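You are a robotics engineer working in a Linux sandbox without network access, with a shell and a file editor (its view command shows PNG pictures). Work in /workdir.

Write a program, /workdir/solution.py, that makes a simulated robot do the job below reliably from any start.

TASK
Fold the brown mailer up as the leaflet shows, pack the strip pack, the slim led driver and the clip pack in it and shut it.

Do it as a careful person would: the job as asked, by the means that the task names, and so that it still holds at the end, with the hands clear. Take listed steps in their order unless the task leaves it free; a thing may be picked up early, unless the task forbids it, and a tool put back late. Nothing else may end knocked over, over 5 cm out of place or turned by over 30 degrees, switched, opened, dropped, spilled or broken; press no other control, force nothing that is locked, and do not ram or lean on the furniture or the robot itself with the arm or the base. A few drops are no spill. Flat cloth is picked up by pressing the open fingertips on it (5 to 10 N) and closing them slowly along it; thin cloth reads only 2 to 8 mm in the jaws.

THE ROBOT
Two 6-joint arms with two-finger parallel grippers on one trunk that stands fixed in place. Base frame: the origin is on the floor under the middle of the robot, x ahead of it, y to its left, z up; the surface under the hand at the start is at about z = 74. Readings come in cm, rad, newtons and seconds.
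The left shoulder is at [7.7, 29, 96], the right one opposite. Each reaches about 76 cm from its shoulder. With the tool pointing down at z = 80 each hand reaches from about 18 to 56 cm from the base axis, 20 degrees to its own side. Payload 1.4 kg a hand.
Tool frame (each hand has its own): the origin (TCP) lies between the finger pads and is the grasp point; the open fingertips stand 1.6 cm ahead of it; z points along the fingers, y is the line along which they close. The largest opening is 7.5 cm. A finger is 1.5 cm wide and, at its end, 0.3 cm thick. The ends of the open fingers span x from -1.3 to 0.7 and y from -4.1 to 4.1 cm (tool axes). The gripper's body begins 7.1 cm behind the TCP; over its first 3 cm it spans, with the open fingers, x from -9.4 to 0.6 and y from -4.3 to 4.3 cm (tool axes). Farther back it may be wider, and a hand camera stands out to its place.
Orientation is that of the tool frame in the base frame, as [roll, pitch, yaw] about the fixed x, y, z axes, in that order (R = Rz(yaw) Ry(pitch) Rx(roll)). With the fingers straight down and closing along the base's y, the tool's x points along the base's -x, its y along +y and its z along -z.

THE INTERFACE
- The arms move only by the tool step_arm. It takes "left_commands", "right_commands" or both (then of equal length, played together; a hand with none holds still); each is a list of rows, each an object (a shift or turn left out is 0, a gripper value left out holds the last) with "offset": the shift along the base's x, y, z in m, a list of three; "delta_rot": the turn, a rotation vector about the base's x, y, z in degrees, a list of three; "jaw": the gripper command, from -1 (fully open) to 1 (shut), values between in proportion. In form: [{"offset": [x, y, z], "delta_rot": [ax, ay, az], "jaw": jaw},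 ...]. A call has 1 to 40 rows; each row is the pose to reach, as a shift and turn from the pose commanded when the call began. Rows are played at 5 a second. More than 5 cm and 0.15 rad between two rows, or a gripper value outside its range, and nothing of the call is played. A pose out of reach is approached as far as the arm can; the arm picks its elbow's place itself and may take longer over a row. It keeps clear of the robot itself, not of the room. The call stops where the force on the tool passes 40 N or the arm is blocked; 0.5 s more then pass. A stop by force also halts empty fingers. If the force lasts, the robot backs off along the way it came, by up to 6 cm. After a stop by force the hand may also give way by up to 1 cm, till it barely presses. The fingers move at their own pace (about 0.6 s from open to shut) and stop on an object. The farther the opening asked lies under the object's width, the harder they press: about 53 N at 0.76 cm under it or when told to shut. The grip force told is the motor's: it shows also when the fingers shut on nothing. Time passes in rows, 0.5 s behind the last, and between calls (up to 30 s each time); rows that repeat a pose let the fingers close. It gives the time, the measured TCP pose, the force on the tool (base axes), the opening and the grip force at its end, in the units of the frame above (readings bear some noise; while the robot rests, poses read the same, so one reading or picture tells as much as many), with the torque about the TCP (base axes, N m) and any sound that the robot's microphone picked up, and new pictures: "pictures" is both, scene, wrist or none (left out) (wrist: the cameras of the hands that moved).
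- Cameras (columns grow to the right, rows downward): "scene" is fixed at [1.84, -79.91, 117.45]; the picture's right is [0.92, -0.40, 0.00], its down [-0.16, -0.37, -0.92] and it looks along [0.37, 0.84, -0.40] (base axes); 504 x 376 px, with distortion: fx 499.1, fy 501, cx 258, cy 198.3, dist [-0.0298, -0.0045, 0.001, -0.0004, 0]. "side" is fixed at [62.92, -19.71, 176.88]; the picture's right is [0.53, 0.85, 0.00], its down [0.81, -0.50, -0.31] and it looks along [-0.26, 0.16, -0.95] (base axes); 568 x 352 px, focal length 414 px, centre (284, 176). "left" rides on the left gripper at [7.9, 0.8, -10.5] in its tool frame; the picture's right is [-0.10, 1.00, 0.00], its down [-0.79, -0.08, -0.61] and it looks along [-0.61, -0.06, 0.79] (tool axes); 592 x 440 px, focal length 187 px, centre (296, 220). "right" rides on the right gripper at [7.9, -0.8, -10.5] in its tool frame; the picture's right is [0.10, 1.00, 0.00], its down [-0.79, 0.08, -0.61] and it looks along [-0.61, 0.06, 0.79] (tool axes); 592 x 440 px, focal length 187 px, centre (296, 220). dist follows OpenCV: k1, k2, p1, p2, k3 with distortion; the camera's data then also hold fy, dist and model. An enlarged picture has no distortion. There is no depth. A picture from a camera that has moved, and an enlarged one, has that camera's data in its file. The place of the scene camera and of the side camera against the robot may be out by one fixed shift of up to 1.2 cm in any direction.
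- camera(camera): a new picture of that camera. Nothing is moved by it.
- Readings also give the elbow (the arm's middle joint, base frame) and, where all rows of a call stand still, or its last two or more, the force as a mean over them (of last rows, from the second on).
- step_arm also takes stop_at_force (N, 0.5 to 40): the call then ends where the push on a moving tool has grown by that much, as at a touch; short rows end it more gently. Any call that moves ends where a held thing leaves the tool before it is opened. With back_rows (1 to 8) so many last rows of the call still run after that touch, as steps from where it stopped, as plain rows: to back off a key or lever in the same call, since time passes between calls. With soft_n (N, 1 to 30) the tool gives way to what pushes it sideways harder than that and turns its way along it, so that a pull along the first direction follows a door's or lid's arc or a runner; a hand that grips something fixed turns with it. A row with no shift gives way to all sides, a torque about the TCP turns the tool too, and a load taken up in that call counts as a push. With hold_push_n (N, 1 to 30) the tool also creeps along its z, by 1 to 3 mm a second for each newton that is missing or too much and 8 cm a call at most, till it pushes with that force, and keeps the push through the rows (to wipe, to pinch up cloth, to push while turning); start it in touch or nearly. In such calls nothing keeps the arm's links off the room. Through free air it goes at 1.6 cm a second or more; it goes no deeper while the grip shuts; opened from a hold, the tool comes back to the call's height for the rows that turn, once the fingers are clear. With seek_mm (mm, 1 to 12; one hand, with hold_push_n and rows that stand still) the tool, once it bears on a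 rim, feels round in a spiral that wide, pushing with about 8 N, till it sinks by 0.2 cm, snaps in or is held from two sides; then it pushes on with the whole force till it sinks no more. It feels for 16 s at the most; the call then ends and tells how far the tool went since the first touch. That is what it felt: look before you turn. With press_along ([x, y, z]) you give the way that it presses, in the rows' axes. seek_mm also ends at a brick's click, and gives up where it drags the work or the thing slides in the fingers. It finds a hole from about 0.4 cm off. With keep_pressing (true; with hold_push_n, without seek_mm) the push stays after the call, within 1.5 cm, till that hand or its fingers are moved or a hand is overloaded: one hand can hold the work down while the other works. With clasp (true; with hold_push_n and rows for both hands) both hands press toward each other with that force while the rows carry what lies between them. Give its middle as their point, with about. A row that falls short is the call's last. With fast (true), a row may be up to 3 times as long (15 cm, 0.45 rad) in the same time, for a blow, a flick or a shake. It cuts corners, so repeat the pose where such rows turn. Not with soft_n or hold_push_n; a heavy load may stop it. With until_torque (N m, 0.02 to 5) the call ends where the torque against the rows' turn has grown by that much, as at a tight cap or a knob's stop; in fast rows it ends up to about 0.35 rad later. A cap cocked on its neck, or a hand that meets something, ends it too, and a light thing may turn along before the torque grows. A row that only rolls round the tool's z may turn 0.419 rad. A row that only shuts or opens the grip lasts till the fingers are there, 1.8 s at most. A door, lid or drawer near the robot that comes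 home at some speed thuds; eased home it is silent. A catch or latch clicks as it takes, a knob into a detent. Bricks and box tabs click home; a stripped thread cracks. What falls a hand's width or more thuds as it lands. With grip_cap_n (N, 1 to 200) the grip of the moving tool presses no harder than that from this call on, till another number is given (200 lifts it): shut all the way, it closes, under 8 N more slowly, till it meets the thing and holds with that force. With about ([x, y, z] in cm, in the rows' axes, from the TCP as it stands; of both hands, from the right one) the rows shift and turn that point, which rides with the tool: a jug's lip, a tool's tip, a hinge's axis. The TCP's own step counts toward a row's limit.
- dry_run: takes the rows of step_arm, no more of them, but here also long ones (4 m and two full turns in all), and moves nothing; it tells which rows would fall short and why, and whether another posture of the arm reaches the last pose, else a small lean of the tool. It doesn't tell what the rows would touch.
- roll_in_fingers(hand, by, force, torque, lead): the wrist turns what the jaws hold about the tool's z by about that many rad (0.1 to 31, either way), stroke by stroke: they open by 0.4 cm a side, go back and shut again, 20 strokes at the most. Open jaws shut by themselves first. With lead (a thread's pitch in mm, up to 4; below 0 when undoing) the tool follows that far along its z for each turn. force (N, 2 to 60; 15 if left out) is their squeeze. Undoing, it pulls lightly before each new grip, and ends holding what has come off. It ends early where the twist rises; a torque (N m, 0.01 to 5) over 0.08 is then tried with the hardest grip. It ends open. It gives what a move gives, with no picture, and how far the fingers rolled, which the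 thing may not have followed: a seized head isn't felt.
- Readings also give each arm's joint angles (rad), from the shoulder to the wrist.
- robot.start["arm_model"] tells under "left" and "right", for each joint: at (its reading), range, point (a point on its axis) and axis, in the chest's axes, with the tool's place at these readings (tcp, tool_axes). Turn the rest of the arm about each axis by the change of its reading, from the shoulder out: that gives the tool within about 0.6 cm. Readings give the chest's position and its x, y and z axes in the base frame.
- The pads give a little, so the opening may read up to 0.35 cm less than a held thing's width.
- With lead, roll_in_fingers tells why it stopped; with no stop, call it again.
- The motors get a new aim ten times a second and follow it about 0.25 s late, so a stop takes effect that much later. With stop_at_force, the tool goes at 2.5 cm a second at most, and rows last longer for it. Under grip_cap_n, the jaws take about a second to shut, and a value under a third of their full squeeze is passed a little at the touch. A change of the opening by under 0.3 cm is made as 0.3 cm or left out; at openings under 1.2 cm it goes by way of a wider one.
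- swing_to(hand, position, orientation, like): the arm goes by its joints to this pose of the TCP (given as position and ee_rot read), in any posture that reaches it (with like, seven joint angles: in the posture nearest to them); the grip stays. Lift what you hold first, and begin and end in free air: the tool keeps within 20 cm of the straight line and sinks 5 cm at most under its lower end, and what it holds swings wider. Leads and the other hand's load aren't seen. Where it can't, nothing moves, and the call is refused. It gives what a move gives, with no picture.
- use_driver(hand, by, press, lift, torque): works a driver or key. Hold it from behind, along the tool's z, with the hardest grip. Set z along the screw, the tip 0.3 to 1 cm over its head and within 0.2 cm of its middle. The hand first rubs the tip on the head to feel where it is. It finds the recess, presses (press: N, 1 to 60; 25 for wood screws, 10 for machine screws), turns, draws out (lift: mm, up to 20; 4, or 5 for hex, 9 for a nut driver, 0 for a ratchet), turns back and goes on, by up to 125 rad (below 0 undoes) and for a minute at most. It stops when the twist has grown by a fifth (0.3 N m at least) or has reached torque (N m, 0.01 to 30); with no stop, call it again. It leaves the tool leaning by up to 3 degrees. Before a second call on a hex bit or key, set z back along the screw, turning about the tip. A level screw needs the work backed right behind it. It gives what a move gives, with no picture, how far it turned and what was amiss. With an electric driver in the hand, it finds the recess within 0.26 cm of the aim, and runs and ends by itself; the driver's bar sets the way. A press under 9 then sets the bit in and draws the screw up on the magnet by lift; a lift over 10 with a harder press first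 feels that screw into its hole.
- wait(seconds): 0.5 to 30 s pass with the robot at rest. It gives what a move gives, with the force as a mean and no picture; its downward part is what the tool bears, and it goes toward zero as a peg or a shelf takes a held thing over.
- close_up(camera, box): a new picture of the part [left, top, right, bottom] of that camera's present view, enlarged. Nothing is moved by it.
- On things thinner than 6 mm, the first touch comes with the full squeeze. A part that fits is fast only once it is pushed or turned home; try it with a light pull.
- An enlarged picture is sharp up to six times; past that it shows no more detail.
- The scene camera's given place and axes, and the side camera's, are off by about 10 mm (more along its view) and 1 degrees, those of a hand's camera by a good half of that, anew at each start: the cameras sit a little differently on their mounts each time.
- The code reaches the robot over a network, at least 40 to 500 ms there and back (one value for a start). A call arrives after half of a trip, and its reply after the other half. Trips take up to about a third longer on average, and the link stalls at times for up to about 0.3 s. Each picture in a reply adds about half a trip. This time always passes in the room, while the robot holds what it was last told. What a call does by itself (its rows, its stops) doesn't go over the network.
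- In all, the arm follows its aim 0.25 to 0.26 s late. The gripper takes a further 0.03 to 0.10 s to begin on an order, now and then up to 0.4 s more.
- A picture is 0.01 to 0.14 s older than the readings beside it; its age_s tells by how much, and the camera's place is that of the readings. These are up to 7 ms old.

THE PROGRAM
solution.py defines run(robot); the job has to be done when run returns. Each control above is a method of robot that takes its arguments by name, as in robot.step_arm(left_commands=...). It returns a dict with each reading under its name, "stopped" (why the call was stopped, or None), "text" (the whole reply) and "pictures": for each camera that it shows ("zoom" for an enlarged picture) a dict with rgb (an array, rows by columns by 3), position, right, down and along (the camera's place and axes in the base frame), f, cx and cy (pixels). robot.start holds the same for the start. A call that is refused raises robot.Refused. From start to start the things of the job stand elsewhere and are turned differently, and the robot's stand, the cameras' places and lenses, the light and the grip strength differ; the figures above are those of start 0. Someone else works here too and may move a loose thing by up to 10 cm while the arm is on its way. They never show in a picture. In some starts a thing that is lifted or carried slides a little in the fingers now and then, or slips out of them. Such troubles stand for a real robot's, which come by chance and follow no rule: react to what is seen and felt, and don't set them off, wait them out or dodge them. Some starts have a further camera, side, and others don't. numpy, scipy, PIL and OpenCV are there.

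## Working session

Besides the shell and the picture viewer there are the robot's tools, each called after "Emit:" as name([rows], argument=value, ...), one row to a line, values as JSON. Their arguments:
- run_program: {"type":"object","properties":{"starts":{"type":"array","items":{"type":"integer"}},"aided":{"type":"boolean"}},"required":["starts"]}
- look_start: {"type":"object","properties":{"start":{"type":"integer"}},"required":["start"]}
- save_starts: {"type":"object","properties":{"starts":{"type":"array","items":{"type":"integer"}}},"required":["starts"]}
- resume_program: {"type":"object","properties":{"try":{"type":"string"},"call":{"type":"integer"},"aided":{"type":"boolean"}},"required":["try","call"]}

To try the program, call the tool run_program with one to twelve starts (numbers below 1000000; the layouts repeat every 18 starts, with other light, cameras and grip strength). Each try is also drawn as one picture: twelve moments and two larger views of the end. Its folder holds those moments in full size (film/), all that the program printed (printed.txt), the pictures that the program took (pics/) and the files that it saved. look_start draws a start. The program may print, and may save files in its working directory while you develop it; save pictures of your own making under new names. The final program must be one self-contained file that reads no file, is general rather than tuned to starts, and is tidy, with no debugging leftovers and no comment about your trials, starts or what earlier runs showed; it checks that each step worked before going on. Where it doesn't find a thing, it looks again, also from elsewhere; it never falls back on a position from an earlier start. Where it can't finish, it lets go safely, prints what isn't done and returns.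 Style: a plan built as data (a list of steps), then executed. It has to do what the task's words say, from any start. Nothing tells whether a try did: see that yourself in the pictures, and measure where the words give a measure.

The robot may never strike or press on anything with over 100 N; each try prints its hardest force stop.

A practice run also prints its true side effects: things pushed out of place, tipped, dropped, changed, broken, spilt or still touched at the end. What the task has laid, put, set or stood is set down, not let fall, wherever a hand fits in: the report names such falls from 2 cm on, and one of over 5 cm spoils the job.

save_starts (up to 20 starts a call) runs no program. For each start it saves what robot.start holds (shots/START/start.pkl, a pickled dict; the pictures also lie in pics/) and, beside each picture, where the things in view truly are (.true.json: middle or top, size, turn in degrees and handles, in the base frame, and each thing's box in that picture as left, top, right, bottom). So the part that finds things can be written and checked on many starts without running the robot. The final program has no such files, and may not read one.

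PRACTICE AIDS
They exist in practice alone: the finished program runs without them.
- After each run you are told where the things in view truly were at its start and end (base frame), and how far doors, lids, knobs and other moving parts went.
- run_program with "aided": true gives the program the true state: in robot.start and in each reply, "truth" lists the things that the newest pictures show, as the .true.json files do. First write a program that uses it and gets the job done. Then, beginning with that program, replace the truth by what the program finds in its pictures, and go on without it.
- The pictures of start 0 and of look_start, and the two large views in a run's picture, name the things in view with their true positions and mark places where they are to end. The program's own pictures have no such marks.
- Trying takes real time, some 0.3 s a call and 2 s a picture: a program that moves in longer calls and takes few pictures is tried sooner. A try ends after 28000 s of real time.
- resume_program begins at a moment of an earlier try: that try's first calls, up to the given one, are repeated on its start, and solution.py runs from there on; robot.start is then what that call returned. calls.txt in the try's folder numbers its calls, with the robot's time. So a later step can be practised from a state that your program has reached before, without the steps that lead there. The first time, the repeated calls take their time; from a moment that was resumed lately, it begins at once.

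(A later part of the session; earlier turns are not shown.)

```bash
cd /workdir && ls -la . dev runs | head -120
```

```text
.:
total 52
drwxr-xr-x  9 agent agent 4096 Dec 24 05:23 .
drwxr-xr-x 22 root  root  4096 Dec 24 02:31 ..
-rwxr-xr-x  1 agent agent  132 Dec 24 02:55 L
-rwxr-xr-x  1 agent agent  471 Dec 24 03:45 P
drwxr-xr-x  3 agent agent 4096 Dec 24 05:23 dev
drwxr-xr-x  2 agent agent 4096 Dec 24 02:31 pics
drwxr-xr-x 52 agent agent 4096 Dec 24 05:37 runs
drwxr-xr-x 20 agent agent 4096 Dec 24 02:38 shots
-rw-r--r--  1 agent agent  890 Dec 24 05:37 solution.py
drwxr-xr-x  3 agent agent 4096 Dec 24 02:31 start0
drwxr-xr-x  2 agent agent 4096 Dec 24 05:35 states
drwxr-xr-x  2 agent agent 4096 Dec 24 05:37 tmp

dev:
total 72
drwxr-xr-x 3 agent agent 4096 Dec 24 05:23 .
drwxr-xr-x 9 agent agent 4096 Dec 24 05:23 ..
drwxr-xr-x 2 agent agent 4096 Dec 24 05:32 __pycache__
-rw-r--r-- 1 agent agent 2900 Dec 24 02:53 calib.py
-rw-r--r-- 1 agent agent 7123 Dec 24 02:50 card.py
-rw-r--r-- 1 agent agent 4279 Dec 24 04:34 clear.py
-rw-r--r-- 1 agent agent 2785 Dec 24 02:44 kin.py
-rw-r--r-- 1 agent agent 1593 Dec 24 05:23 mock.py
-rw-r--r-- 1 agent agent 5435 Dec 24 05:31 mot.py
-rw-r--r-- 1 agent agent 9856 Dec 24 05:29 paths.py
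-rw-r--r-- 1 agent agent 8407 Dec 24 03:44 rig.py

runs:
total 208
drwxr-xr-x 52 agent agent 4096 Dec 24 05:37 .
drwxr-xr-x  9 agent agent 4096 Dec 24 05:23 ..
drwxr-xr-x  4 agent agent 4096 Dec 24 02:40 002_start0
drwxr-xr-x  4 agent agent 4096 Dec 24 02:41 003_start0
drwxr-xr-x  4 agent agent 4096 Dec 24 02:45 004_start4
drwxr-xr-x  4 agent agent 4096 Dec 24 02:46 005_start4
drwxr-xr-x  4 agent agent 4096 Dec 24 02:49 006_start10
drwxr-xr-x  4 agent agent 4096 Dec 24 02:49 006_start15
drwxr-xr-x  4 agent agent 4096 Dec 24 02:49 006_start2
drwxr-xr-x  4 agent agent 4096 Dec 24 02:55 007_start2
drwxr-xr-x  3 agent agent 4096 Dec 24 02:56 008_start2
drwxr-xr-x  4 agent agent 4096 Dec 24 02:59 009_start2
drwxr-xr-x  4 agent agent 4096 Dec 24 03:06 010_start2
drwxr-xr-x  4 agent agent 4096 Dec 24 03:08 011_start2
drwxr-xr-x  4 agent agent 4096 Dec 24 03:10 012_start2
drwxr-xr-x  3 agent agent 4096 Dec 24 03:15 013_start2
drwxr-xr-x  3 agent agent 4096 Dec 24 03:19 014_start2
drwxr-xr-x  4 agent agent 4096 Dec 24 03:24 015_start2
drwxr-xr-x  3 agent agent 4096 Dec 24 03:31 016_start2
drwxr-xr-x  3 agent agent 4096 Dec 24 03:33 017_start2
drwxr-xr-x  3 agent agent 4096 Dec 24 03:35 018_start2
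drwxr-xr-x  3 agent agent 4096 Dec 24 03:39 019_start2
drwxr-xr-x  3 agent agent 4096 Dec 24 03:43 020_start2
drwxr-xr-x  4 agent agent 4096 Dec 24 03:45 021_start2
drwxr-xr-x  3 agent agent 4096 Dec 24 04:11 022_start2
drwxr-xr-x  3 agent agent 4096 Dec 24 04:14 023_start2
drwxr-xr-x  3 agent agent 4096 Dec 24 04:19 024_start2
drwxr-xr-x  4 agent agent 4096 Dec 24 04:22 025_start2
drwxr-xr-x  4 agent agent 4096 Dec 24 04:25 026_start2
drwxr-xr-x  4 agent agent 4096 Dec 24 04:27 027_start2
drwxr-xr-x  3 agent agent 4096 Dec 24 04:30 028_start2
drwxr-xr-x  4 agent agent 4096 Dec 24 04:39 029_start2
drwxr-xr-x  4 agent agent 4096 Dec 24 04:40 030_start2
drwxr-xr-x  4 agent agent 4096 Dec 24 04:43 031_start2
drwxr-xr-x  4 agent agent 4096 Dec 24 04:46 032_start2
drwxr-xr-x  4 agent agent 4096 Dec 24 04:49 033_start2
drwxr-xr-x  4 agent agent 4096 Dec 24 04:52 034_start2
drwxr-xr-x  4 agent agent 4096 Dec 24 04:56 035_start2
drwxr-xr-x  4 agent agent 4096 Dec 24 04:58 036_start2
drwxr-xr-x  4 agent agent 4096 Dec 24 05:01 037_start2
drwxr-xr-x  4 agent agent 4096 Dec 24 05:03 038_start2
drwxr-xr-x  4 agent agent 4096 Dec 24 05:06 039_start2
drwxr-xr-x  4 agent agent 4096 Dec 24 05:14 040_start2
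drwxr-xr-x  3 agent agent 4096 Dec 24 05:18 041_start2
drwxr-xr-x  4 agent agent 4096 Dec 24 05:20 042_start2
drwxr-xr-x  3 agent agent 4096 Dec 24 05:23 043_start2
drwxr-xr-x  4 agent agent 4096 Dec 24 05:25 044_start2
drwxr-xr-x  4 agent agent 4096 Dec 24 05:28 045_start2
drwxr-xr-x  4 agent agent 4096 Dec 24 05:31 046_start2
drwxr-xr-x  4 agent agent 4096 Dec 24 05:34 047_start2
drwxr-xr-x  4 agent agent 4096 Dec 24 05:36 048_start2
drwxr-xr-x  4 agent agent 4096 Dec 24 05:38 049_start2
```

```bash
cd /workdir && cat dev/paths.py && cat solution.py
```

```text
from rig import *
from card import frames
FL=pose([0,0,TH/2])
def panel(name,**ang): return frames(FL,{k.replace('_',' '):v for k,v in ang.items()})[name]
MIR=np.diag([1.,-1,1,1])
def side(h,T): return T if h=='left' else MIR@T@MIR
def ear(th,ep): return frames(FL,{'back':th,'left back ear':ep})['left back ear']
def thin(th,ep,d=2.6,u=9.3,g=0,back=0):
    g=np.radians(g);return ear(th,ep)@tool([u,9.49+d,0],[-np.sin(g),-np.cos(g),0],[-np.cos(g),np.sin(g),0])@pose([0,0,-back])
def wedge(p,tilt,w,yaw=0):
    """camera-up tool; p is the upper corner of the rear finger's end"""
    return tool(p,lean(-90+yaw,tilt),UP,at=[.6,w/2*np.sign(frame(lean(-90+yaw,tilt),UP)[0,1]),1.6])
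def on_ear(th,ep,r,d,off): return apply(ear(th,ep),[5.9+r,9.49+d,-off])
def pinch(th,ep,g=40,r=4.8,d=1.8,back=0):
    g=np.radians(g);return ear(th,ep)@tool([5.9+r,9.49+d,0],[-np.sin(g),-np.cos(g),0],[np.cos(g),-np.sin(g),0])@pose([0,0,-back])
def holder(u,v,z,az=-50,tilt=18,x=90): return tool([u,v,z],lean(az,tilt),hz(x))
def other(h): return 'right' if h=='left' else 'left'
def press(b,h,u,v,depth=.8,**k):
    H=lambda z:side(h,holder(u,v,z,**k))
    b.go(**{h:[H(9),H(1)]},jaw={h:1},step=3);b.go(**{h:H(-depth)},step=1);b.tell('hold',h)
def G(b,h,poses,w=None,tag=None,**k):
    if np.ndim(poses)==2: poses=[poses]
    if w is not None: k['jaw']={h:jawof(np.array(w,float))}
    r=b.go(**{h:[side(h,T) for T in poses]},**k)
    if tag: b.tell(tag,h)
    return r
def rel(b,x,y,az): return inv(b.W())@pose([x,y,74],rot([0,0,np.radians(az)]))
def snap(b,P=(3,0,6),size=45,cam='scene'): zoom_on(b,cam,apply(b.W(),P),size)
def guarded(f):
    def run(robot):
        b=Rig(robot)
        try: f(b)
        except Short: log('ABORT');b.tell('at','left','right');snap(b)
    return run
def bear(b,h,H,N=26):
    """H(z): holder pose with its tip at height z"""
    G(b,h,H(-.6),step=1,hold=1);z=-.6
    for i in range(2):
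        F=b.r.get(h+'_mean force',b.r[h+'_force'])[2];lag=apply(b.now(h),END)[2]-z
        if abs(F-N)<3: break
        z-=np.clip((N-F)*lag/max(F,5),-.5,.8);G(b,h,H(z),step=1,hold=1)
    b.tell('bear',h)
KQ=np.array([330,340,320,15,14,10.5])*100
def load(b,h,T,F,at=END):
    """the aim that makes the tool, lying at T, exert the force F at its point at (left-hand terms)"""
    W=b.W();A=W@side(h,T);F=W[:3,:3]@(np.array(F,float)*[1,SIDE[h],1]);q=ik(h,A);_,ps,ax=fk(h,q,True)
    p=apply(A,np.array(at)*[1,SIDE[h],1])
    return side(h,inv(W)@fk(h,q+np.cross(ax,p-ps)@F/KQ))
def bear(b,h,H,F=(0,0,-27)):
    """H(z): holder pose with its tip at height z"""
    G(b,h,[H(.3),load(b,h,H(.15),[0,0,-8]),load(b,h,H(.15),F)],step=1,hold=1);b.tell('bear',h)
def pry(b,h,P,az,R,top,x=180,N=9,w=2.,tilt=50,k=.07):
    """friction lift (left-hand terms); P: point of the hinge, az: outward direction, R: reach of the panel; k: N per degree"""
    e=hz(az);P=np.array([*P,.135]);s=-np.sign(frame(lean(az+180,tilt),hz(x))[2,1]);edge=[.08,s*w/2,1.6]
    def at(th,N,r=R,lift=1):
        z=lean(az+180,tilt-max(0,th-20));a=np.radians(th)
        d=e*np.cos(a)+UP*np.sin(a);n=UP*np.cos(a)-e*np.sin(a)
        return load(b,h,tool(P+r*d,z,hz(x),edge),-N*d+lift*k*max(th,0)*n,edge)
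    F=lambda p:lower(p,lean(az+180,tilt),hz(x),w)
    G(b,h,[F(P+(R+1.5)*e+5*UP)],w,step=4)
    G(b,h,[F(P+(R+.8)*e+.7*UP),F(P+(R+.8)*e-.2*UP)],step=1.5)
    G(b,h,[F(P+(R-.3)*e-.15*UP),at(-6,N)],step=.3,tag='push')
    G(b,h,[at(th,N) for th in range(0,top+1,5)],step=.4,tag='top')
    G(b,h,[at(top-15,0,R,0),at(top-20,0,R+1.5,0)],step=.5,tag='off')
def pad(az,tilt,lat=0,flip=1):
    """tool axes for a finger pad that faces azimuth az, tilted up by tilt; lat: lean along the pad, toward tool x"""
    t,l=np.radians([tilt,lat]);e=hz(az);n=e*np.cos(t)+UP*np.sin(t);z=e*np.sin(t)-UP*np.cos(t);x=flip*np.cross(UP,e)
    return frame(z*np.cos(l)-x*np.sin(l),x),n
def at_pad(p,az,tilt,w,lat=0,flip=1):
    R,n=pad(az,tilt,lat,flip);edge=np.array([.08+.4*np.sign(lat),-np.sign(R[:,1]@n)*w/2,1.6])
    return pose(np.asarray(p,float)-R@edge,R),edge
def catch(b,h,P,az,R,lat=0,flip=1,w=2.,N=6,tilt=10):
    """puts the pad against the cut edge of a flat panel; returns the table's height as the hand finds it"""
    e=hz(az);P=np.array([*P,0.]);T=lambda r,z:at_pad(P+r*e+z*UP,az+180,tilt,w,lat,flip)[0];edge=at_pad(P,az+180,tilt,w,lat,flip)[1]
    G(b,h,[T(R+1,4)],w,step=4);G(b,h,[T(R+.7,.8),T(R+.7,-.3)],step=1,hold=1)
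    z=apply(side(h,b.now(h)),edge)[2];Fz=b.r.get(h+'_mean force',b.r[h+'_force'])[2];log('table',round(z,2),Fz)
    G(b,h,[T(R+.7,z-.05),T(R-.5,z-.05),load(b,h,T(R-.3,z-.05),-N*e,edge)],step=.4,hold=1,tag='caught')
    return z
def fear(th,ep): return frames(FL,{'front':th,'left front ear':ep})['left front ear']
def pinchF(th,ep,g=42,r=4.2,d=2.2,back=0,off=0):
    g=np.radians(g);return fear(th,ep)@tool([-5.9-r,9.49+d,off],[np.sin(g),-np.cos(g),0],[-np.cos(g),-np.sin(g),0],[0,0,0])@pose([0,0,-back])
def lift_ear(b,h,u,top,g,w=4.,N=6):
    """pries the ear at u up to top degrees and ends with the lower pad flat under it, leaning by g"""
    P=(u,9.49);z=catch(b,h,P,90,5.56,0,-1,w,N,14)
    def L(th,r=5.3,N=N):
        a=np.radians(th);d=np.array([0,np.cos(a),np.sin(a)]);n=np.array([0,-np.sin(a),np.cos(a)]);t=th/top
        T,edge=at_pad(np.array([*P,z])+r*d,-90,14+(90-top-14)*t,w,g*t*t,-1)
        return load(b,h,T,-N*(1-.6*t)*d+min(.3*th,1.5)*n,edge)
    G(b,h,[L(th) for th in (3,7,12)],step=.3,tag='lifted')
    G(b,h,[L(th) for th in np.linspace(18,top,6)],step=.5,tag='top')
def grip(wall,th,ep,g,r,d,cam,back=0,off=0):
    """pose on the left ear of a wall; cam=1: camera toward the wall's top"""
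    s=1 if wall=='back' else -1;up=np.array([s,0,0.]);out=np.array([0,1.,0]);g=np.radians(g)
    F=frames(FL,{wall:th,'left %s ear'%wall:ep})['left %s ear'%wall]
    return F@tool([s*(5.9+r),9.49+d,off],-np.sin(g)*up-np.cos(g)*out,cam*(np.cos(g)*up-np.sin(g)*out),[0,0,0])@pose([0,0,-back])
def earframe(wall,th,ep): return frames(FL,{wall:th,'left %s ear'%wall:ep})['left %s ear'%wall]
def sweep(wall,th,ep,az,tilt,x,rho=4.5,r=1.4,off=.35):
    s=1 if wall=='back' else -1;F=earframe(wall,th,ep)
    return tool(apply(F,[s*(5.9+r),9.49+rho,-off]),lean(az,tilt),hz(x)),F[:3,2]
SWEEP={'back':([-30,20,60,100,135,165],[[-90,38,200,2.4],[-90,38,215,2.2],[-88,36,242,1.6],[-65,33,250,1.4],[-54,35,258,1.4],[-41,41,258,1.4]]),
       'front':([-30,20,60,100,135,165],[[-70,34,240,2.2],[-70,34,240,2.0],[-80,32,250,1.6],[-86,27,255,1.4],[-92,27,255,1.4],[-100,25,255,1.4]])}
def swept(wall,th,ep,off=.35,rho=4.5):
    e,v=SWEEP[wall];az,tilt,x,r=[np.interp(ep,e,c) for c in np.transpose(v)];return sweep(wall,th,ep,az,tilt,x,rho,r,off)
def clamp(back=0,v=6,r=4.2,g=33,th=90):
    """grip on the front wall from above, camera outward"""
    g=np.radians(g);F=frames(FL,{'front':th})['front'];up=np.array([-1.,0,0]);out=np.array([0,1.,0])
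    return F@tool([-5.9-r,v,0],-np.cos(g)*up-np.sin(g)*out,np.cos(g)*out-np.sin(g)*up,[0,0,0])@pose([0,0,-back])
def fold_ear(b,h,wall,th,ep0,top=165):
    def L(ep):
        T,n=swept(wall,th,ep);return load(b,h,T,n*max(0,.8+.024*ep))
    S=swept(wall,th,ep0-18)[0]
    G(b,h,[shifted(S,[0,7,6]),shifted(S,[0,3,.5])],0,step=3)
    G(b,h,[S]+[L(e) for e in np.arange(ep0,100,15)],0,wall+' ear half',step=1.3)
    G(b,h,[L(e) for e in np.linspace(110,top,5)],0,wall+' ear top',step=1.2,hold=2)
    G(b,h,[swept(wall,th,e)[0] for e in (140,115,90,65)]+[shifted(swept(wall,th,65)[0],[0,3,6])],0,wall+' ear off',step=2)
def carry(b,o,x,y,az,F=8):
    M=rel(b,x,y,az);b.go(**{o:[side(o,clamp()),M@side(o,clamp())]},step=1.5,hold=1);b.B=b.B@M
    G(b,o,load(b,o,clamp(),[0,0,-F]),0,'carried',hold=1)

def across(alpha,beta=15):
    """jaws in the v-z plane; alpha: tilt toward -v; beta: forward lean"""
    a,c=np.radians([alpha,beta]);d=np.array([0,-np.sin(a),-np.cos(a)]);U=np.array([1.,0,0])
    return frame(np.cos(c)*d+np.sin(c)*U,-np.cos(c)*U+np.sin(c)*d)
def roller(o,phi,alpha,w,rho=4,u=-2.5):
    F=frames(FL,{'left outer':o,'left top':phi/2,'left inner':phi/2})['left inner'];R=across(alpha)
    p=apply(F,[u,17.21+rho,-.2]);return pose(p-R@[.3,-w/2-.05,1.6],R),F[:3,2]
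def cup(phi,rho=4):
    """tilt and opening that put the outer finger on the upright outer wall"""
    alpha=min(50,(180-phi)/2);p=apply(frames(FL,{'left outer':90,'left top':phi/2,'left inner':phi/2})['left inner'],[0,17.21+rho,-.2])
    return alpha,min(7.4,(10.05-p[1])/np.cos(np.radians(alpha)))
def behind(th,back=0,r=11):
    """shut finger lying behind the left wing, its straight edge on it"""
    return tool(apply(frames(FL,{'back':th})['left wing'],[5.9+r,12,-.14]),lean(-80,65),hz(180),[.6,0,1.6])@pose([0,0,-back])
def raise_side(b,h):
    o=other(h)
    def L(oo,phi,al,w,F):
        T,n=roller(oo,phi,al,w);return load(b,h,T,F*n,[.3,-w/2,1.6])
    S=lambda v,z:pose(np.array([-2.5,v,z])-across(50)@END,across(50))
    b.go(**{o:side(o,shifted(clamp(),[0,0,2.5])),h:side(h,S(27,6))},jaw={h:1},step=3)
    G(b,h,[S(26,.9),S(22,.9)],0,'under',step=1.3)
    b.go(**{o:side(o,shifted(clamp(),[0,0,-.3])),h:side(h,roller(18,0,50,0)[0])},step=1)
    G(b,h,[L(a,0,50,0,1.2+a/60) for a in(30,45,60,75,90)],0,'outer',step=1.5,hold=1)
def cup_side(b,h):
    def L(oo,phi,al,w,F):
        T,n=roller(oo,phi,al,w);return load(b,h,T,F*n,[.3,-w/2,1.6])
    G(b,h,[L(a,0,50,0,1.2+a/60) for a in(45,60,75,90)],0,'outer',step=1.5,hold=1)
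    ws=[2,4.4];P=[L(90,20,50,2,3.5),L(90,40,50,4.4,4)]
    for phi in(60,75,90): al,w=cup(phi);ws.append(w+.4);P.append(L(90,phi,al,w+.4,3))
    G(b,h,P,ws,'cup',step=1,hold=1)
def roll(b,h,part):
    ws=[cup(p)[1] for p in part];G(b,h,[roller(90,p,*cup(p))[0] for p in part],ws,'roll %d'%part[-1],step=.6,hold=2);log(b.r[h+'_width'],b.r[h+'_grasp_force'])
def lidback(th,back=0,r=16.5,v=6.5):
    return tool(apply(frames(FL,{'back':th})['lid'],[5.9+r,v,-.14]),lean(-80,65),hz(180),[.6,0,1.6])@pose([0,0,-back])
import sys;sys.path.insert(0,'/workdir/dev')
from paths import *
@guarded
def run(b):
    h='left';o=other(h);s=SIDE[h]
    cup_side(b,h);locate(b)
    roll(b,h,(105,120,135))
    def S(alpha,w,z,beta=42,u=2):
        R=across(alpha,beta);return pose(np.array([u,9.95,z])-R@[.3,w/2,1.6],R)
    G(b,h,[S(15,4.6,2.4,28,0),S(8,4.2,2.0)],[4.6,4.0],'deep',step=.5,hold=2);log(b.r[h+'_width'],b.r[h+'_grasp_force'])
    G(b,h,[S(4,2.5,2),S(0,1.3,1.9)],[2.5,1.3],'near',step=.3,hold=3);log(b.r[h+'_width'],b.r[h+'_grasp_force'])
    G(b,h,S(0,1,1.9),0,'shut',hold=5,opts={'grip_cap_n':14});log(b.r[h+'_width'],b.r[h+'_grasp_force'])
    for z in(1.2,.6,0,-.5):
        G(b,h,S(0,1,z),0,'z %.1f'%z,step=.3,hold=2);log(b.r[h+'_width'],b.r[h+'_grasp_force'])
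    snap(b,(0,6,4))
    G(b,h,S(0,1,1.),3,'open',hold=4,opts={'grip_cap_n':200});G(b,h,S(0,1,9.),3,'up');snap(b,(0,6,4));b.save('left side')
```

```bash
cd /workdir && cat dev/mot.py dev/rig.py
```

```text
import numpy as np, pickle, re
from kin import *
def read_pose(r,h): return pose(r[h+'_position'],Ro.from_euler('xyz',r[h+'_ee_rot']).as_matrix())
def read_q(r,h): return np.array(r[h+'_joint angles'])[[0,1,3,4,5,6]]
def blend(A,B,t): return pose(A[:3,3]+t*(B[:3,3]-A[:3,3]),rot(t*rotvec(B[:3,:3]@A[:3,:3].T))@A[:3,:3])
def glide(h,A,B):
    qa,qb=ik(h,A),ik(h,B)
    if qa is None or qb is None or np.linalg.norm(rotvec(B[:3,:3]@A[:3,:3].T))<1: return lambda t:blend(A,B,t)
    return lambda t:pose(A[:3,3]+t*(B[:3,3]-A[:3,3]),fk(h,qa+t*(qb-qa))[:3,:3])
class Short(Exception): pass
def fmt(a,n=2): return np.round(np.asarray(a,float),n).tolist()
class Bot:
    def __init__(s,robot):
        s.robot=robot;s.r=robot.start;s.n=0
        s.cmd={h:read_pose(s.r,h) for h in SIDE};s.truth={};s.note(s.r);s.log=[]
    def note(s,r):
        for t in r.get('truth',[]): s.truth[t['name']]=t
        s.last={t['name']:t for t in r.get('truth',[])}
    def at(s,h): return read_pose(s.r,h)
    def call(s,name,**k):
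        r=getattr(s.robot,name)(**k);s.n+=name!='dry_run' or 1;s.note(r)
        if 'left_position' in r:
            s.r=r
            odd=[l for l in r['text'].split('\n') if not l.startswith(('clock','left_','right_','chest','left joints','right joints','stops so far'))]
            if odd: print('  note #%d:'%s.n,odd)
        return r
    def rows(s,paths,jaw=None,**k):
        """paths: hand -> list of poses, one per row"""
        n=len(next(iter(paths.values())));i=0;s.short=False
        while i<n:
            a={}
            for h,P in paths.items():
                C=s.cmd[h];rows=[]
                for j,T in enumerate(P[i:i+40]):
                    d={'offset':((T[:3,3]-C[:3,3])/100).tolist(),'delta_rot':np.degrees(rotvec(T[:3,:3]@C[:3,:3].T)).tolist()}
                    if jaw and h in jaw: d['jaw']=float(np.clip(jaw[h][i+j] if np.ndim(jaw[h]) else jaw[h],-1,1))
                    rows.append(d)
                a[h+'_commands']=rows
            r=s.call('step_arm',**a,**k)
            if r['stopped'] and 'left the tool' in r['stopped'] and not getattr(s,'carrying',False):
                for h in paths: s.cmd[h]=s.at(h)
                i+=max(0,int(re.search(r'row (\d+)',r['stopped']).group(1))-1);s.slips=getattr(s,'slips',0)+1
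                if s.slips>20: raise Short()
                continue
            if r['stopped'] or 'out of reach' in r['text']:
                print('  stopped:',r['stopped']);s.short=True
                for h in paths: s.cmd[h]=s.at(h)
                if 'stop_at_force' not in k: raise Short()
                return r
            for h,P in paths.items(): s.cmd[h]=P[min(i+40,n)-1]
            with open('trace.pkl','ab') as f: pickle.dump((s.n,dict(s.cmd),{k:v for k,v in r.items() if k not in('pictures','text')}),f)
            i+=40
        return r
    def move(s,step=2.5,turn=0.12,jaw=None,hold=0,opts={},**way):
        """way: hand -> pose or list of poses (same count for both hands)"""
        way={h:([w] if np.ndim(w)==2 else list(w)) for h,w in way.items()}
        ends=[];paths={h:[] for h in way};cur={h:s.cmd[h] for h in way}
        for i in range(len(next(iter(way.values())))):
            n=1
            seg={h:glide(h,cur[h],way[h][i]) for h in way}
            for h in way:
                A,B=cur[h],way[h][i];R=[seg[h](t)[:3,:3] for t in np.linspace(0,1,7)]
                n=max(n,int(np.ceil(np.linalg.norm(B[:3,3]-A[:3,3])/step-1e-6)),int(np.ceil(6*max(np.linalg.norm(rotvec(b@a.T)) for a,b in zip(R,R[1:]))/turn-1e-6)))
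            for h in way:
                paths[h]+=[seg[h]((k+1)/n) for k in range(n)];cur[h]=way[h][i]
            ends.append(len(paths[h])-1)
        if jaw: jaw={h:(np.interp(np.arange(ends[-1]+1+hold),ends,j) if np.ndim(j) else j) for h,j in jaw.items()}
        for h in way:
            paths[h]+=[paths[h][-1]]*hold
            m=min(margin(h,T) for T in paths[h])
            if m<-.02: print('  !! out of range',h,round(m,2),fmt(paths[h][-1][:3,3]));raise Short()
        return s.rows(paths,jaw,**opts)
    def dry(s,h,T):
        C=s.cmd[h]
        t=s.robot.dry_run(**{h+'_commands':[{'offset':((T[:3,3]-C[:3,3])/100).tolist(),'delta_rot':np.degrees(rotvec(T[:3,:3]@C[:3,:3].T)).tolist()}]})['text'];s.n+=1
        return t
    def cam(s,c):
        return s.call('camera',camera=c)['pictures'][c]
    def zoom(s,c,box):
        return s.call('close_up',camera=c,box=[int(b) for b in box])['pictures']['zoom']
    def show(s,tag,h):
        T=s.at(h);C=s.cmd[h]
        print(tag,f"#{s.n} t={s.r['clock']}",h,'p',fmt(T[:3,3]),'err',fmt(T[:3,3]-C[:3,3]),fmt(np.degrees(rotvec(T[:3,:3]@C[:3,:3].T)),1),'F',s.r.get(h+'_mean force',s.r[h+'_force']),'w',s.r[h+'_width'],s.r.get('sound',''))
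    def angles(s):
        return {n.replace('brown mailer ',''):t['now'] for n,t in s.last.items() if 'now' in t}
def project(c,P):
    d=np.asarray(P,float)-c['position'];z=d@c['along']
    return np.stack([c['cx']+c['f']*(d@c['right'])/z,c['cy']+c.get('fy',c['f'])*(d@c['down'])/z],-1)
def zoom_on(b,cam,P,size):
    c=b.robot.start["pictures"][cam] if cam in b.robot.start["pictures"] and cam not in SIDE else b.cam(cam)
    H,W=c['rgb'].shape[:2];x,y=project(c,P);w=max(c['f']*size/np.linalg.norm(np.asarray(P)-c['position']),W/6.);h=w*H/W
    w=min(w,W);h=min(h,H)
    x=np.clip(x,w/2,W-w/2);y=np.clip(y,h/2,H-h/2)
    return b.zoom(cam,[x-w/2,y-h/2,x+w/2,y+h/2])
DOWN=frame([0,0,-1],[-1,0,0])
"""development rig: calibrated motion in the true frame, logging to a file, saved states"""
import os,pickle,numpy as np
from mot import *
from calib import *
import builtins
def log(*a):
    with open('log.txt','a') as f: builtins.print(*a,file=f)
import mot; mot.print=log
END=np.array([0.08,0,1.6])   # middle of the shut fingers' end
def tool(p,z,x,at=END):
    R=frame(z,x);return pose(np.asarray(p,float)-R@np.asarray(at,float),R)
def lean(az,tilt):
    """pointing direction: tilt degrees from straight down, toward azimuth az"""
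    a,t=np.radians([az,tilt]);return np.array([np.sin(t)*np.cos(a),np.sin(t)*np.sin(a),-np.cos(t)])
def hz(az): return np.array([np.cos(np.radians(az)),np.sin(np.radians(az)),0])
class Rig(Bot):
    def __init__(s,robot):
        super().__init__(robot)
        s.resumed=s.r['clock']>0
        num=lambda k:np.array([float(a) for a in k.split('_')])
        if s.resumed:
            key='/workdir/states/'+min(os.listdir('/workdir/states'),key=lambda f:np.abs(num(f[:-4])-num(s.key())).sum())
            log('state off by',fmt(num(os.path.basename(key)[:-4])-num(s.key())))
            s.__dict__.update(pickle.load(open(key,'rb')));log('resumed',key)
    def key(s): return '_'.join(str(v) for v in [s.r['clock'],*s.r['left_position'],*s.r['right_position']])
    def save(s,tag):
        s.call('wait',seconds=.5)
        os.makedirs('/workdir/states',exist_ok=True)
        pickle.dump({k:v for k,v in s.__dict__.items() if k not in('robot','r','resumed')},open('/workdir/states/%s.pkl'%s.key(),'wb'))
        log('SAVED',tag,'call',s.n,'t',s.r['clock'])
    def calibrate(s):
        s.B=base_from(s.truth);c=s.B[:3,3];s.start=None
        s.cal={h:ArmCal(h,inv(s.at(h))@View(s.r['pictures'][h]).T) for h in SIDE};views=[];tips=[]
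        poses=[(0,14,14,0,10,0),(6,12,7,-50,35,60),(-2,17,5,-80,40,-50),(8,10,12,-20,25,-60),(2,13,6,-10,5,60),(10,17,9,-60,45,10),(0,10,4,-40,20,-10)]
        s.move(**{h:pose([c[0],SIDE[h]*16,92],DOWN) for h in SIDE})
        for k,(u,v,z,az,tilt,roll) in enumerate(poses):
            way={h:pose([c[0]+u,c[1]*.5+g*v,74+z+2],rot(np.cross([0,0,-1],hz(g*az))*np.radians(tilt))@rot([0,0,g*np.radians(roll)])@DOWN) for h,g in SIDE.items()}
            r=s.move(**way,hold=2,step=4,turn=.145,opts={'pictures':'wrist'})
            for h in SIDE:
                v=View(r['pictures'][h]);cal=s.cal[h];q=ik(h,v.T@inv(cal.X0))
                C,n,med,H,_=fit_flat(v,s.B,cal.true_q(q)@cal.X,reach=(40,30,20,12,8,6,4,3,3))
                if n>120 and med<.35: views.append((h,q,inv(s.B)@C,weight(H)))
                t=find_tips(v,v.T@inv(cal.X),r[h+'_width']) if k>2 else None
                if t is not None: tips.append((h,r[h+'_width'],(t-v.c)/v.f))
                log('cal',h,n,round(med,2),None if t is None else fmt(t,1))
            res,_=solve(s.cal,views,tips,s.B,True)
        log('residuals',fmt(np.linalg.norm(res,axis=1),1))
        for h in SIDE: log(h,fmt(s.cal[h].x[:3]),fmt(np.degrees(s.cal[h].x[3:12])),fmt(s.cal[h].x[12:15]))
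    def go(s,step=2.5,turn=.12,jaw=None,hold=0,opts={},**way):
        """like move, but the poses are true ones in the frame of the mailer's base (z from the table)"""
        W=s.W();way={h:([w] if np.ndim(w)==2 else list(w)) for h,w in way.items()}
        return s.move(step,turn,jaw,hold,opts,**{h:[s.cal[h].told(W@T) for T in w] for h,w in way.items()})
    def W(s): return s.B@pose([0,0,-TH/2])
    def now(s,h): return inv(s.W())@s.cal[h].true(s.at(h))
    def aim(s,h): return inv(s.W())@s.cal[h].true(s.cmd[h])
    def tell(s,tag,*hands):
        out=[tag,f"#{s.n} t={s.r['clock']}"]
        for h in hands:
            p=apply(s.now(h),END);out+=[h,fmt(p),'lag',fmt(p-apply(s.aim(h),END)),'F',fmt(s.W()[:3,:3].T@s.r.get(h+'_mean force',s.r[h+'_force']),1)]
        m=s.last.get('brown mailer')
        if m: out+=['box',fmt(apply(inv(s.W()),m['centre']),1),round(m['yaw']+90-np.degrees(np.arctan2(s.B[1,0],s.B[0,0])),0),m['tilt']]
        log(*out,{short(k):round(v) for k,v in s.angles().items() if abs(v)>=1.5})
def short(n): return n.replace('left ','L').replace('right ','R').replace(' wall','').replace('front ear','fe').replace('back ear','be').replace('wall top','top').replace('lid wing','wing').replace(' flap','')
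def shifted(T,d): return pose(T[:3,3]+d,T[:3,:3])
def jawof(w): return 1-2*w/7.5
def lower(p,z,x,w):
    """pose that puts the leading edge of the lower finger at p"""
    s=-np.sign(frame(z,x)[2,1]);return tool(p,z,x,at=[.08,s*w/2,1.6])
def turned(T,p,axis,deg): return hinge(p,np.array(axis,float)*np.radians(deg))@T
UP=np.array([0,0,1.])
def pry(b,h,P,az,R,tilt,N,top,x=180,w=2.,name=None,verbose=False):
    """friction lift; P: point of the hinge, az: outward direction, R: reach of the panel"""
    e=hz(az);z=lean(az+180,tilt);t=np.cross(np.cross(z,UP),z);t=unit(t)
    F=lambda p:lower(p,z,hz(x),w);P=np.array([*P,.135])
    def at(th,N):
        d=e*np.cos(np.radians(th))+UP*np.sin(np.radians(th));f=-N*d
        return P+R*d+z*(f@z)/18+t*(f@t)/3.5
    b.go(**{h:[F(P+(R+2)*e+5*UP)]},jaw={h:jawof(w)},step=4)
    b.go(**{h:[F(P+(R+.8)*e+.7*UP),F(P+(R+.8)*e-.2*UP)]},step=1.5)
    b.go(**{h:[F(P+(R-.3)*e-.15*UP),F(at(-6,N))]},step=.3);b.tell('push',h)
    if verbose:
        for th in range(0,top+1,5): b.go(**{h:F(at(th,N))},step=.3);b.tell('  %d'%th,h)
    else: b.go(**{h:[F(at(th,N)) for th in range(0,top+1,5)]},step=.3);b.tell('top',h)
    b.go(**{h:[F(at(top,0)),F(at(top-8,0)+1.5*e)]},step=.5);b.tell('off')
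def locate(b):
    """base pose from the truth"""
    T=b.last;ref={'front wall':(-5.9,0),'back wall':(5.9,0),'left outer wall':(0,9.84),'right outer wall':(0,-9.84)}
    m=T.get('brown mailer')
    if m is None: log('no truth');return
    A=[(0,0)];Q=[m['centre'][:2]]
    for k,p in ref.items():
        if 'brown mailer '+k in T: A.append(p);Q.append(T['brown mailer '+k]['pivot'][:2])
    A=np.array(A)@[1,1j];Q=np.array(Q)@[1,1j];z=np.sum((Q-Q.mean())*np.conj(A-A.mean()))+20*np.exp(1j*np.radians(m['yaw']+90))
    a=np.angle(z);c=Q.mean()-A.mean()*np.exp(1j*a);b.B=pose([c.real,c.imag,74+TH/2],rot([0,0,a]));log('box at',fmt(b.B[:2,3]),round(np.degrees(a),1))
def drag(b,x,y,az,pts,depth=.35):
    goal=inv(b.W())@pose([x,y,74],rot([0,0,np.radians(az)]));Wi=inv(b.W())[:3,:3]
    R=lambda h,p:tool(p,Wi@lean(90*-SIDE[h],5),Wi@hz(180))
    b.go(**{h:R(h,[*p,4]) for h,p in pts.items()},jaw={'left':1,'right':1},step=4)
    b.go(**{h:R(h,[*p,TH-depth]) for h,p in pts.items()},step=1,hold=1);b.tell('press','left','right')
    way={h:[apply(blend(np.eye(4),goal,t),[*p,TH-depth]) for t in (.25,.5,.75,1)] for h,p in pts.items()}
    b.go(**{h:[R(h,p) for p in w] for h,w in way.items()},step=1,hold=1);b.tell('dragged','left','right')
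    lag={h:(way[h][-1]-apply(b.now(h),END))*[1,1,0] for h in pts}
    b.go(**{h:R(h,w[-1]+lag[h]) for h,w in way.items()},step=.5,hold=1);b.tell('made up','left','right')
    at={h:apply(b.now(h),END) for h in pts}
    b.go(**{h:[R(h,[*p[:2],TH-depth]),R(h,[*p[:2],1]),R(h,[*p[:2],6])] for h,p in at.items()},step=1.5);locate(b)
def hold(b,h,u,v,az=None,tilt=8,depth=1.4,x=180):
    az=-80*SIDE[h] if az is None else az
    H=lambda z:tool([u,v,z],lean(az,tilt),hz(x))
    b.go(**{h:[H(8),H(1)]},jaw={h:1},step=3);b.go(**{h:H(-depth)},step=1);b.tell('hold',h)
def rise(b,h,d=8):
    T=b.now(h);b.go(**{h:[shifted(T,[0,0,.5]),shifted(T,[0,0,d])]},step=3)
def pry(b,h,P,az,R,top,x=180,N=9,w=2.,tilt=50):
    """friction lift; P: point of the hinge, az: outward direction, R: reach of the panel"""
    e=hz(az);P=np.array([*P,.135])
    def at(th,N,r=R):
        z=lean(az+180,tilt-max(0,th-20));t=unit(np.cross(np.cross(z,UP),z))
        d=e*np.cos(np.radians(th))+UP*np.sin(np.radians(th));f=-N*d
        return lower(P+r*d+z*(f@z)/15+t*(f@t)/3.5,z,hz(x),w)
    F=lambda p:lower(p,lean(az+180,tilt),hz(x),w)
    b.go(**{h:[F(P+(R+2)*e+5*UP)]},jaw={h:jawof(w)},step=4)
    b.go(**{h:[F(P+(R+.8)*e+.7*UP),F(P+(R+.8)*e-.2*UP)]},step=1.5)
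    b.go(**{h:[F(P+(R-.3)*e-.15*UP),at(-6,N)]},step=.3);b.tell('push',h)
    b.go(**{h:[at(th,N) for th in range(0,top+1,5)]},step=.4);b.tell('top',h)
    b.go(**{h:[at(top-15,0),at(top-20,0,R+1.5)]},step=.5);b.tell('off')
def arc(P,az,th,r,off=0):
    """point on a panel hinged at P that lay toward az; off is toward its outer face"""
    e=hz(az);a=np.radians(th);return np.array([*P,.135])+r*(e*np.cos(a)+UP*np.sin(a))+off*(e*np.sin(a)-UP*np.cos(a))
```

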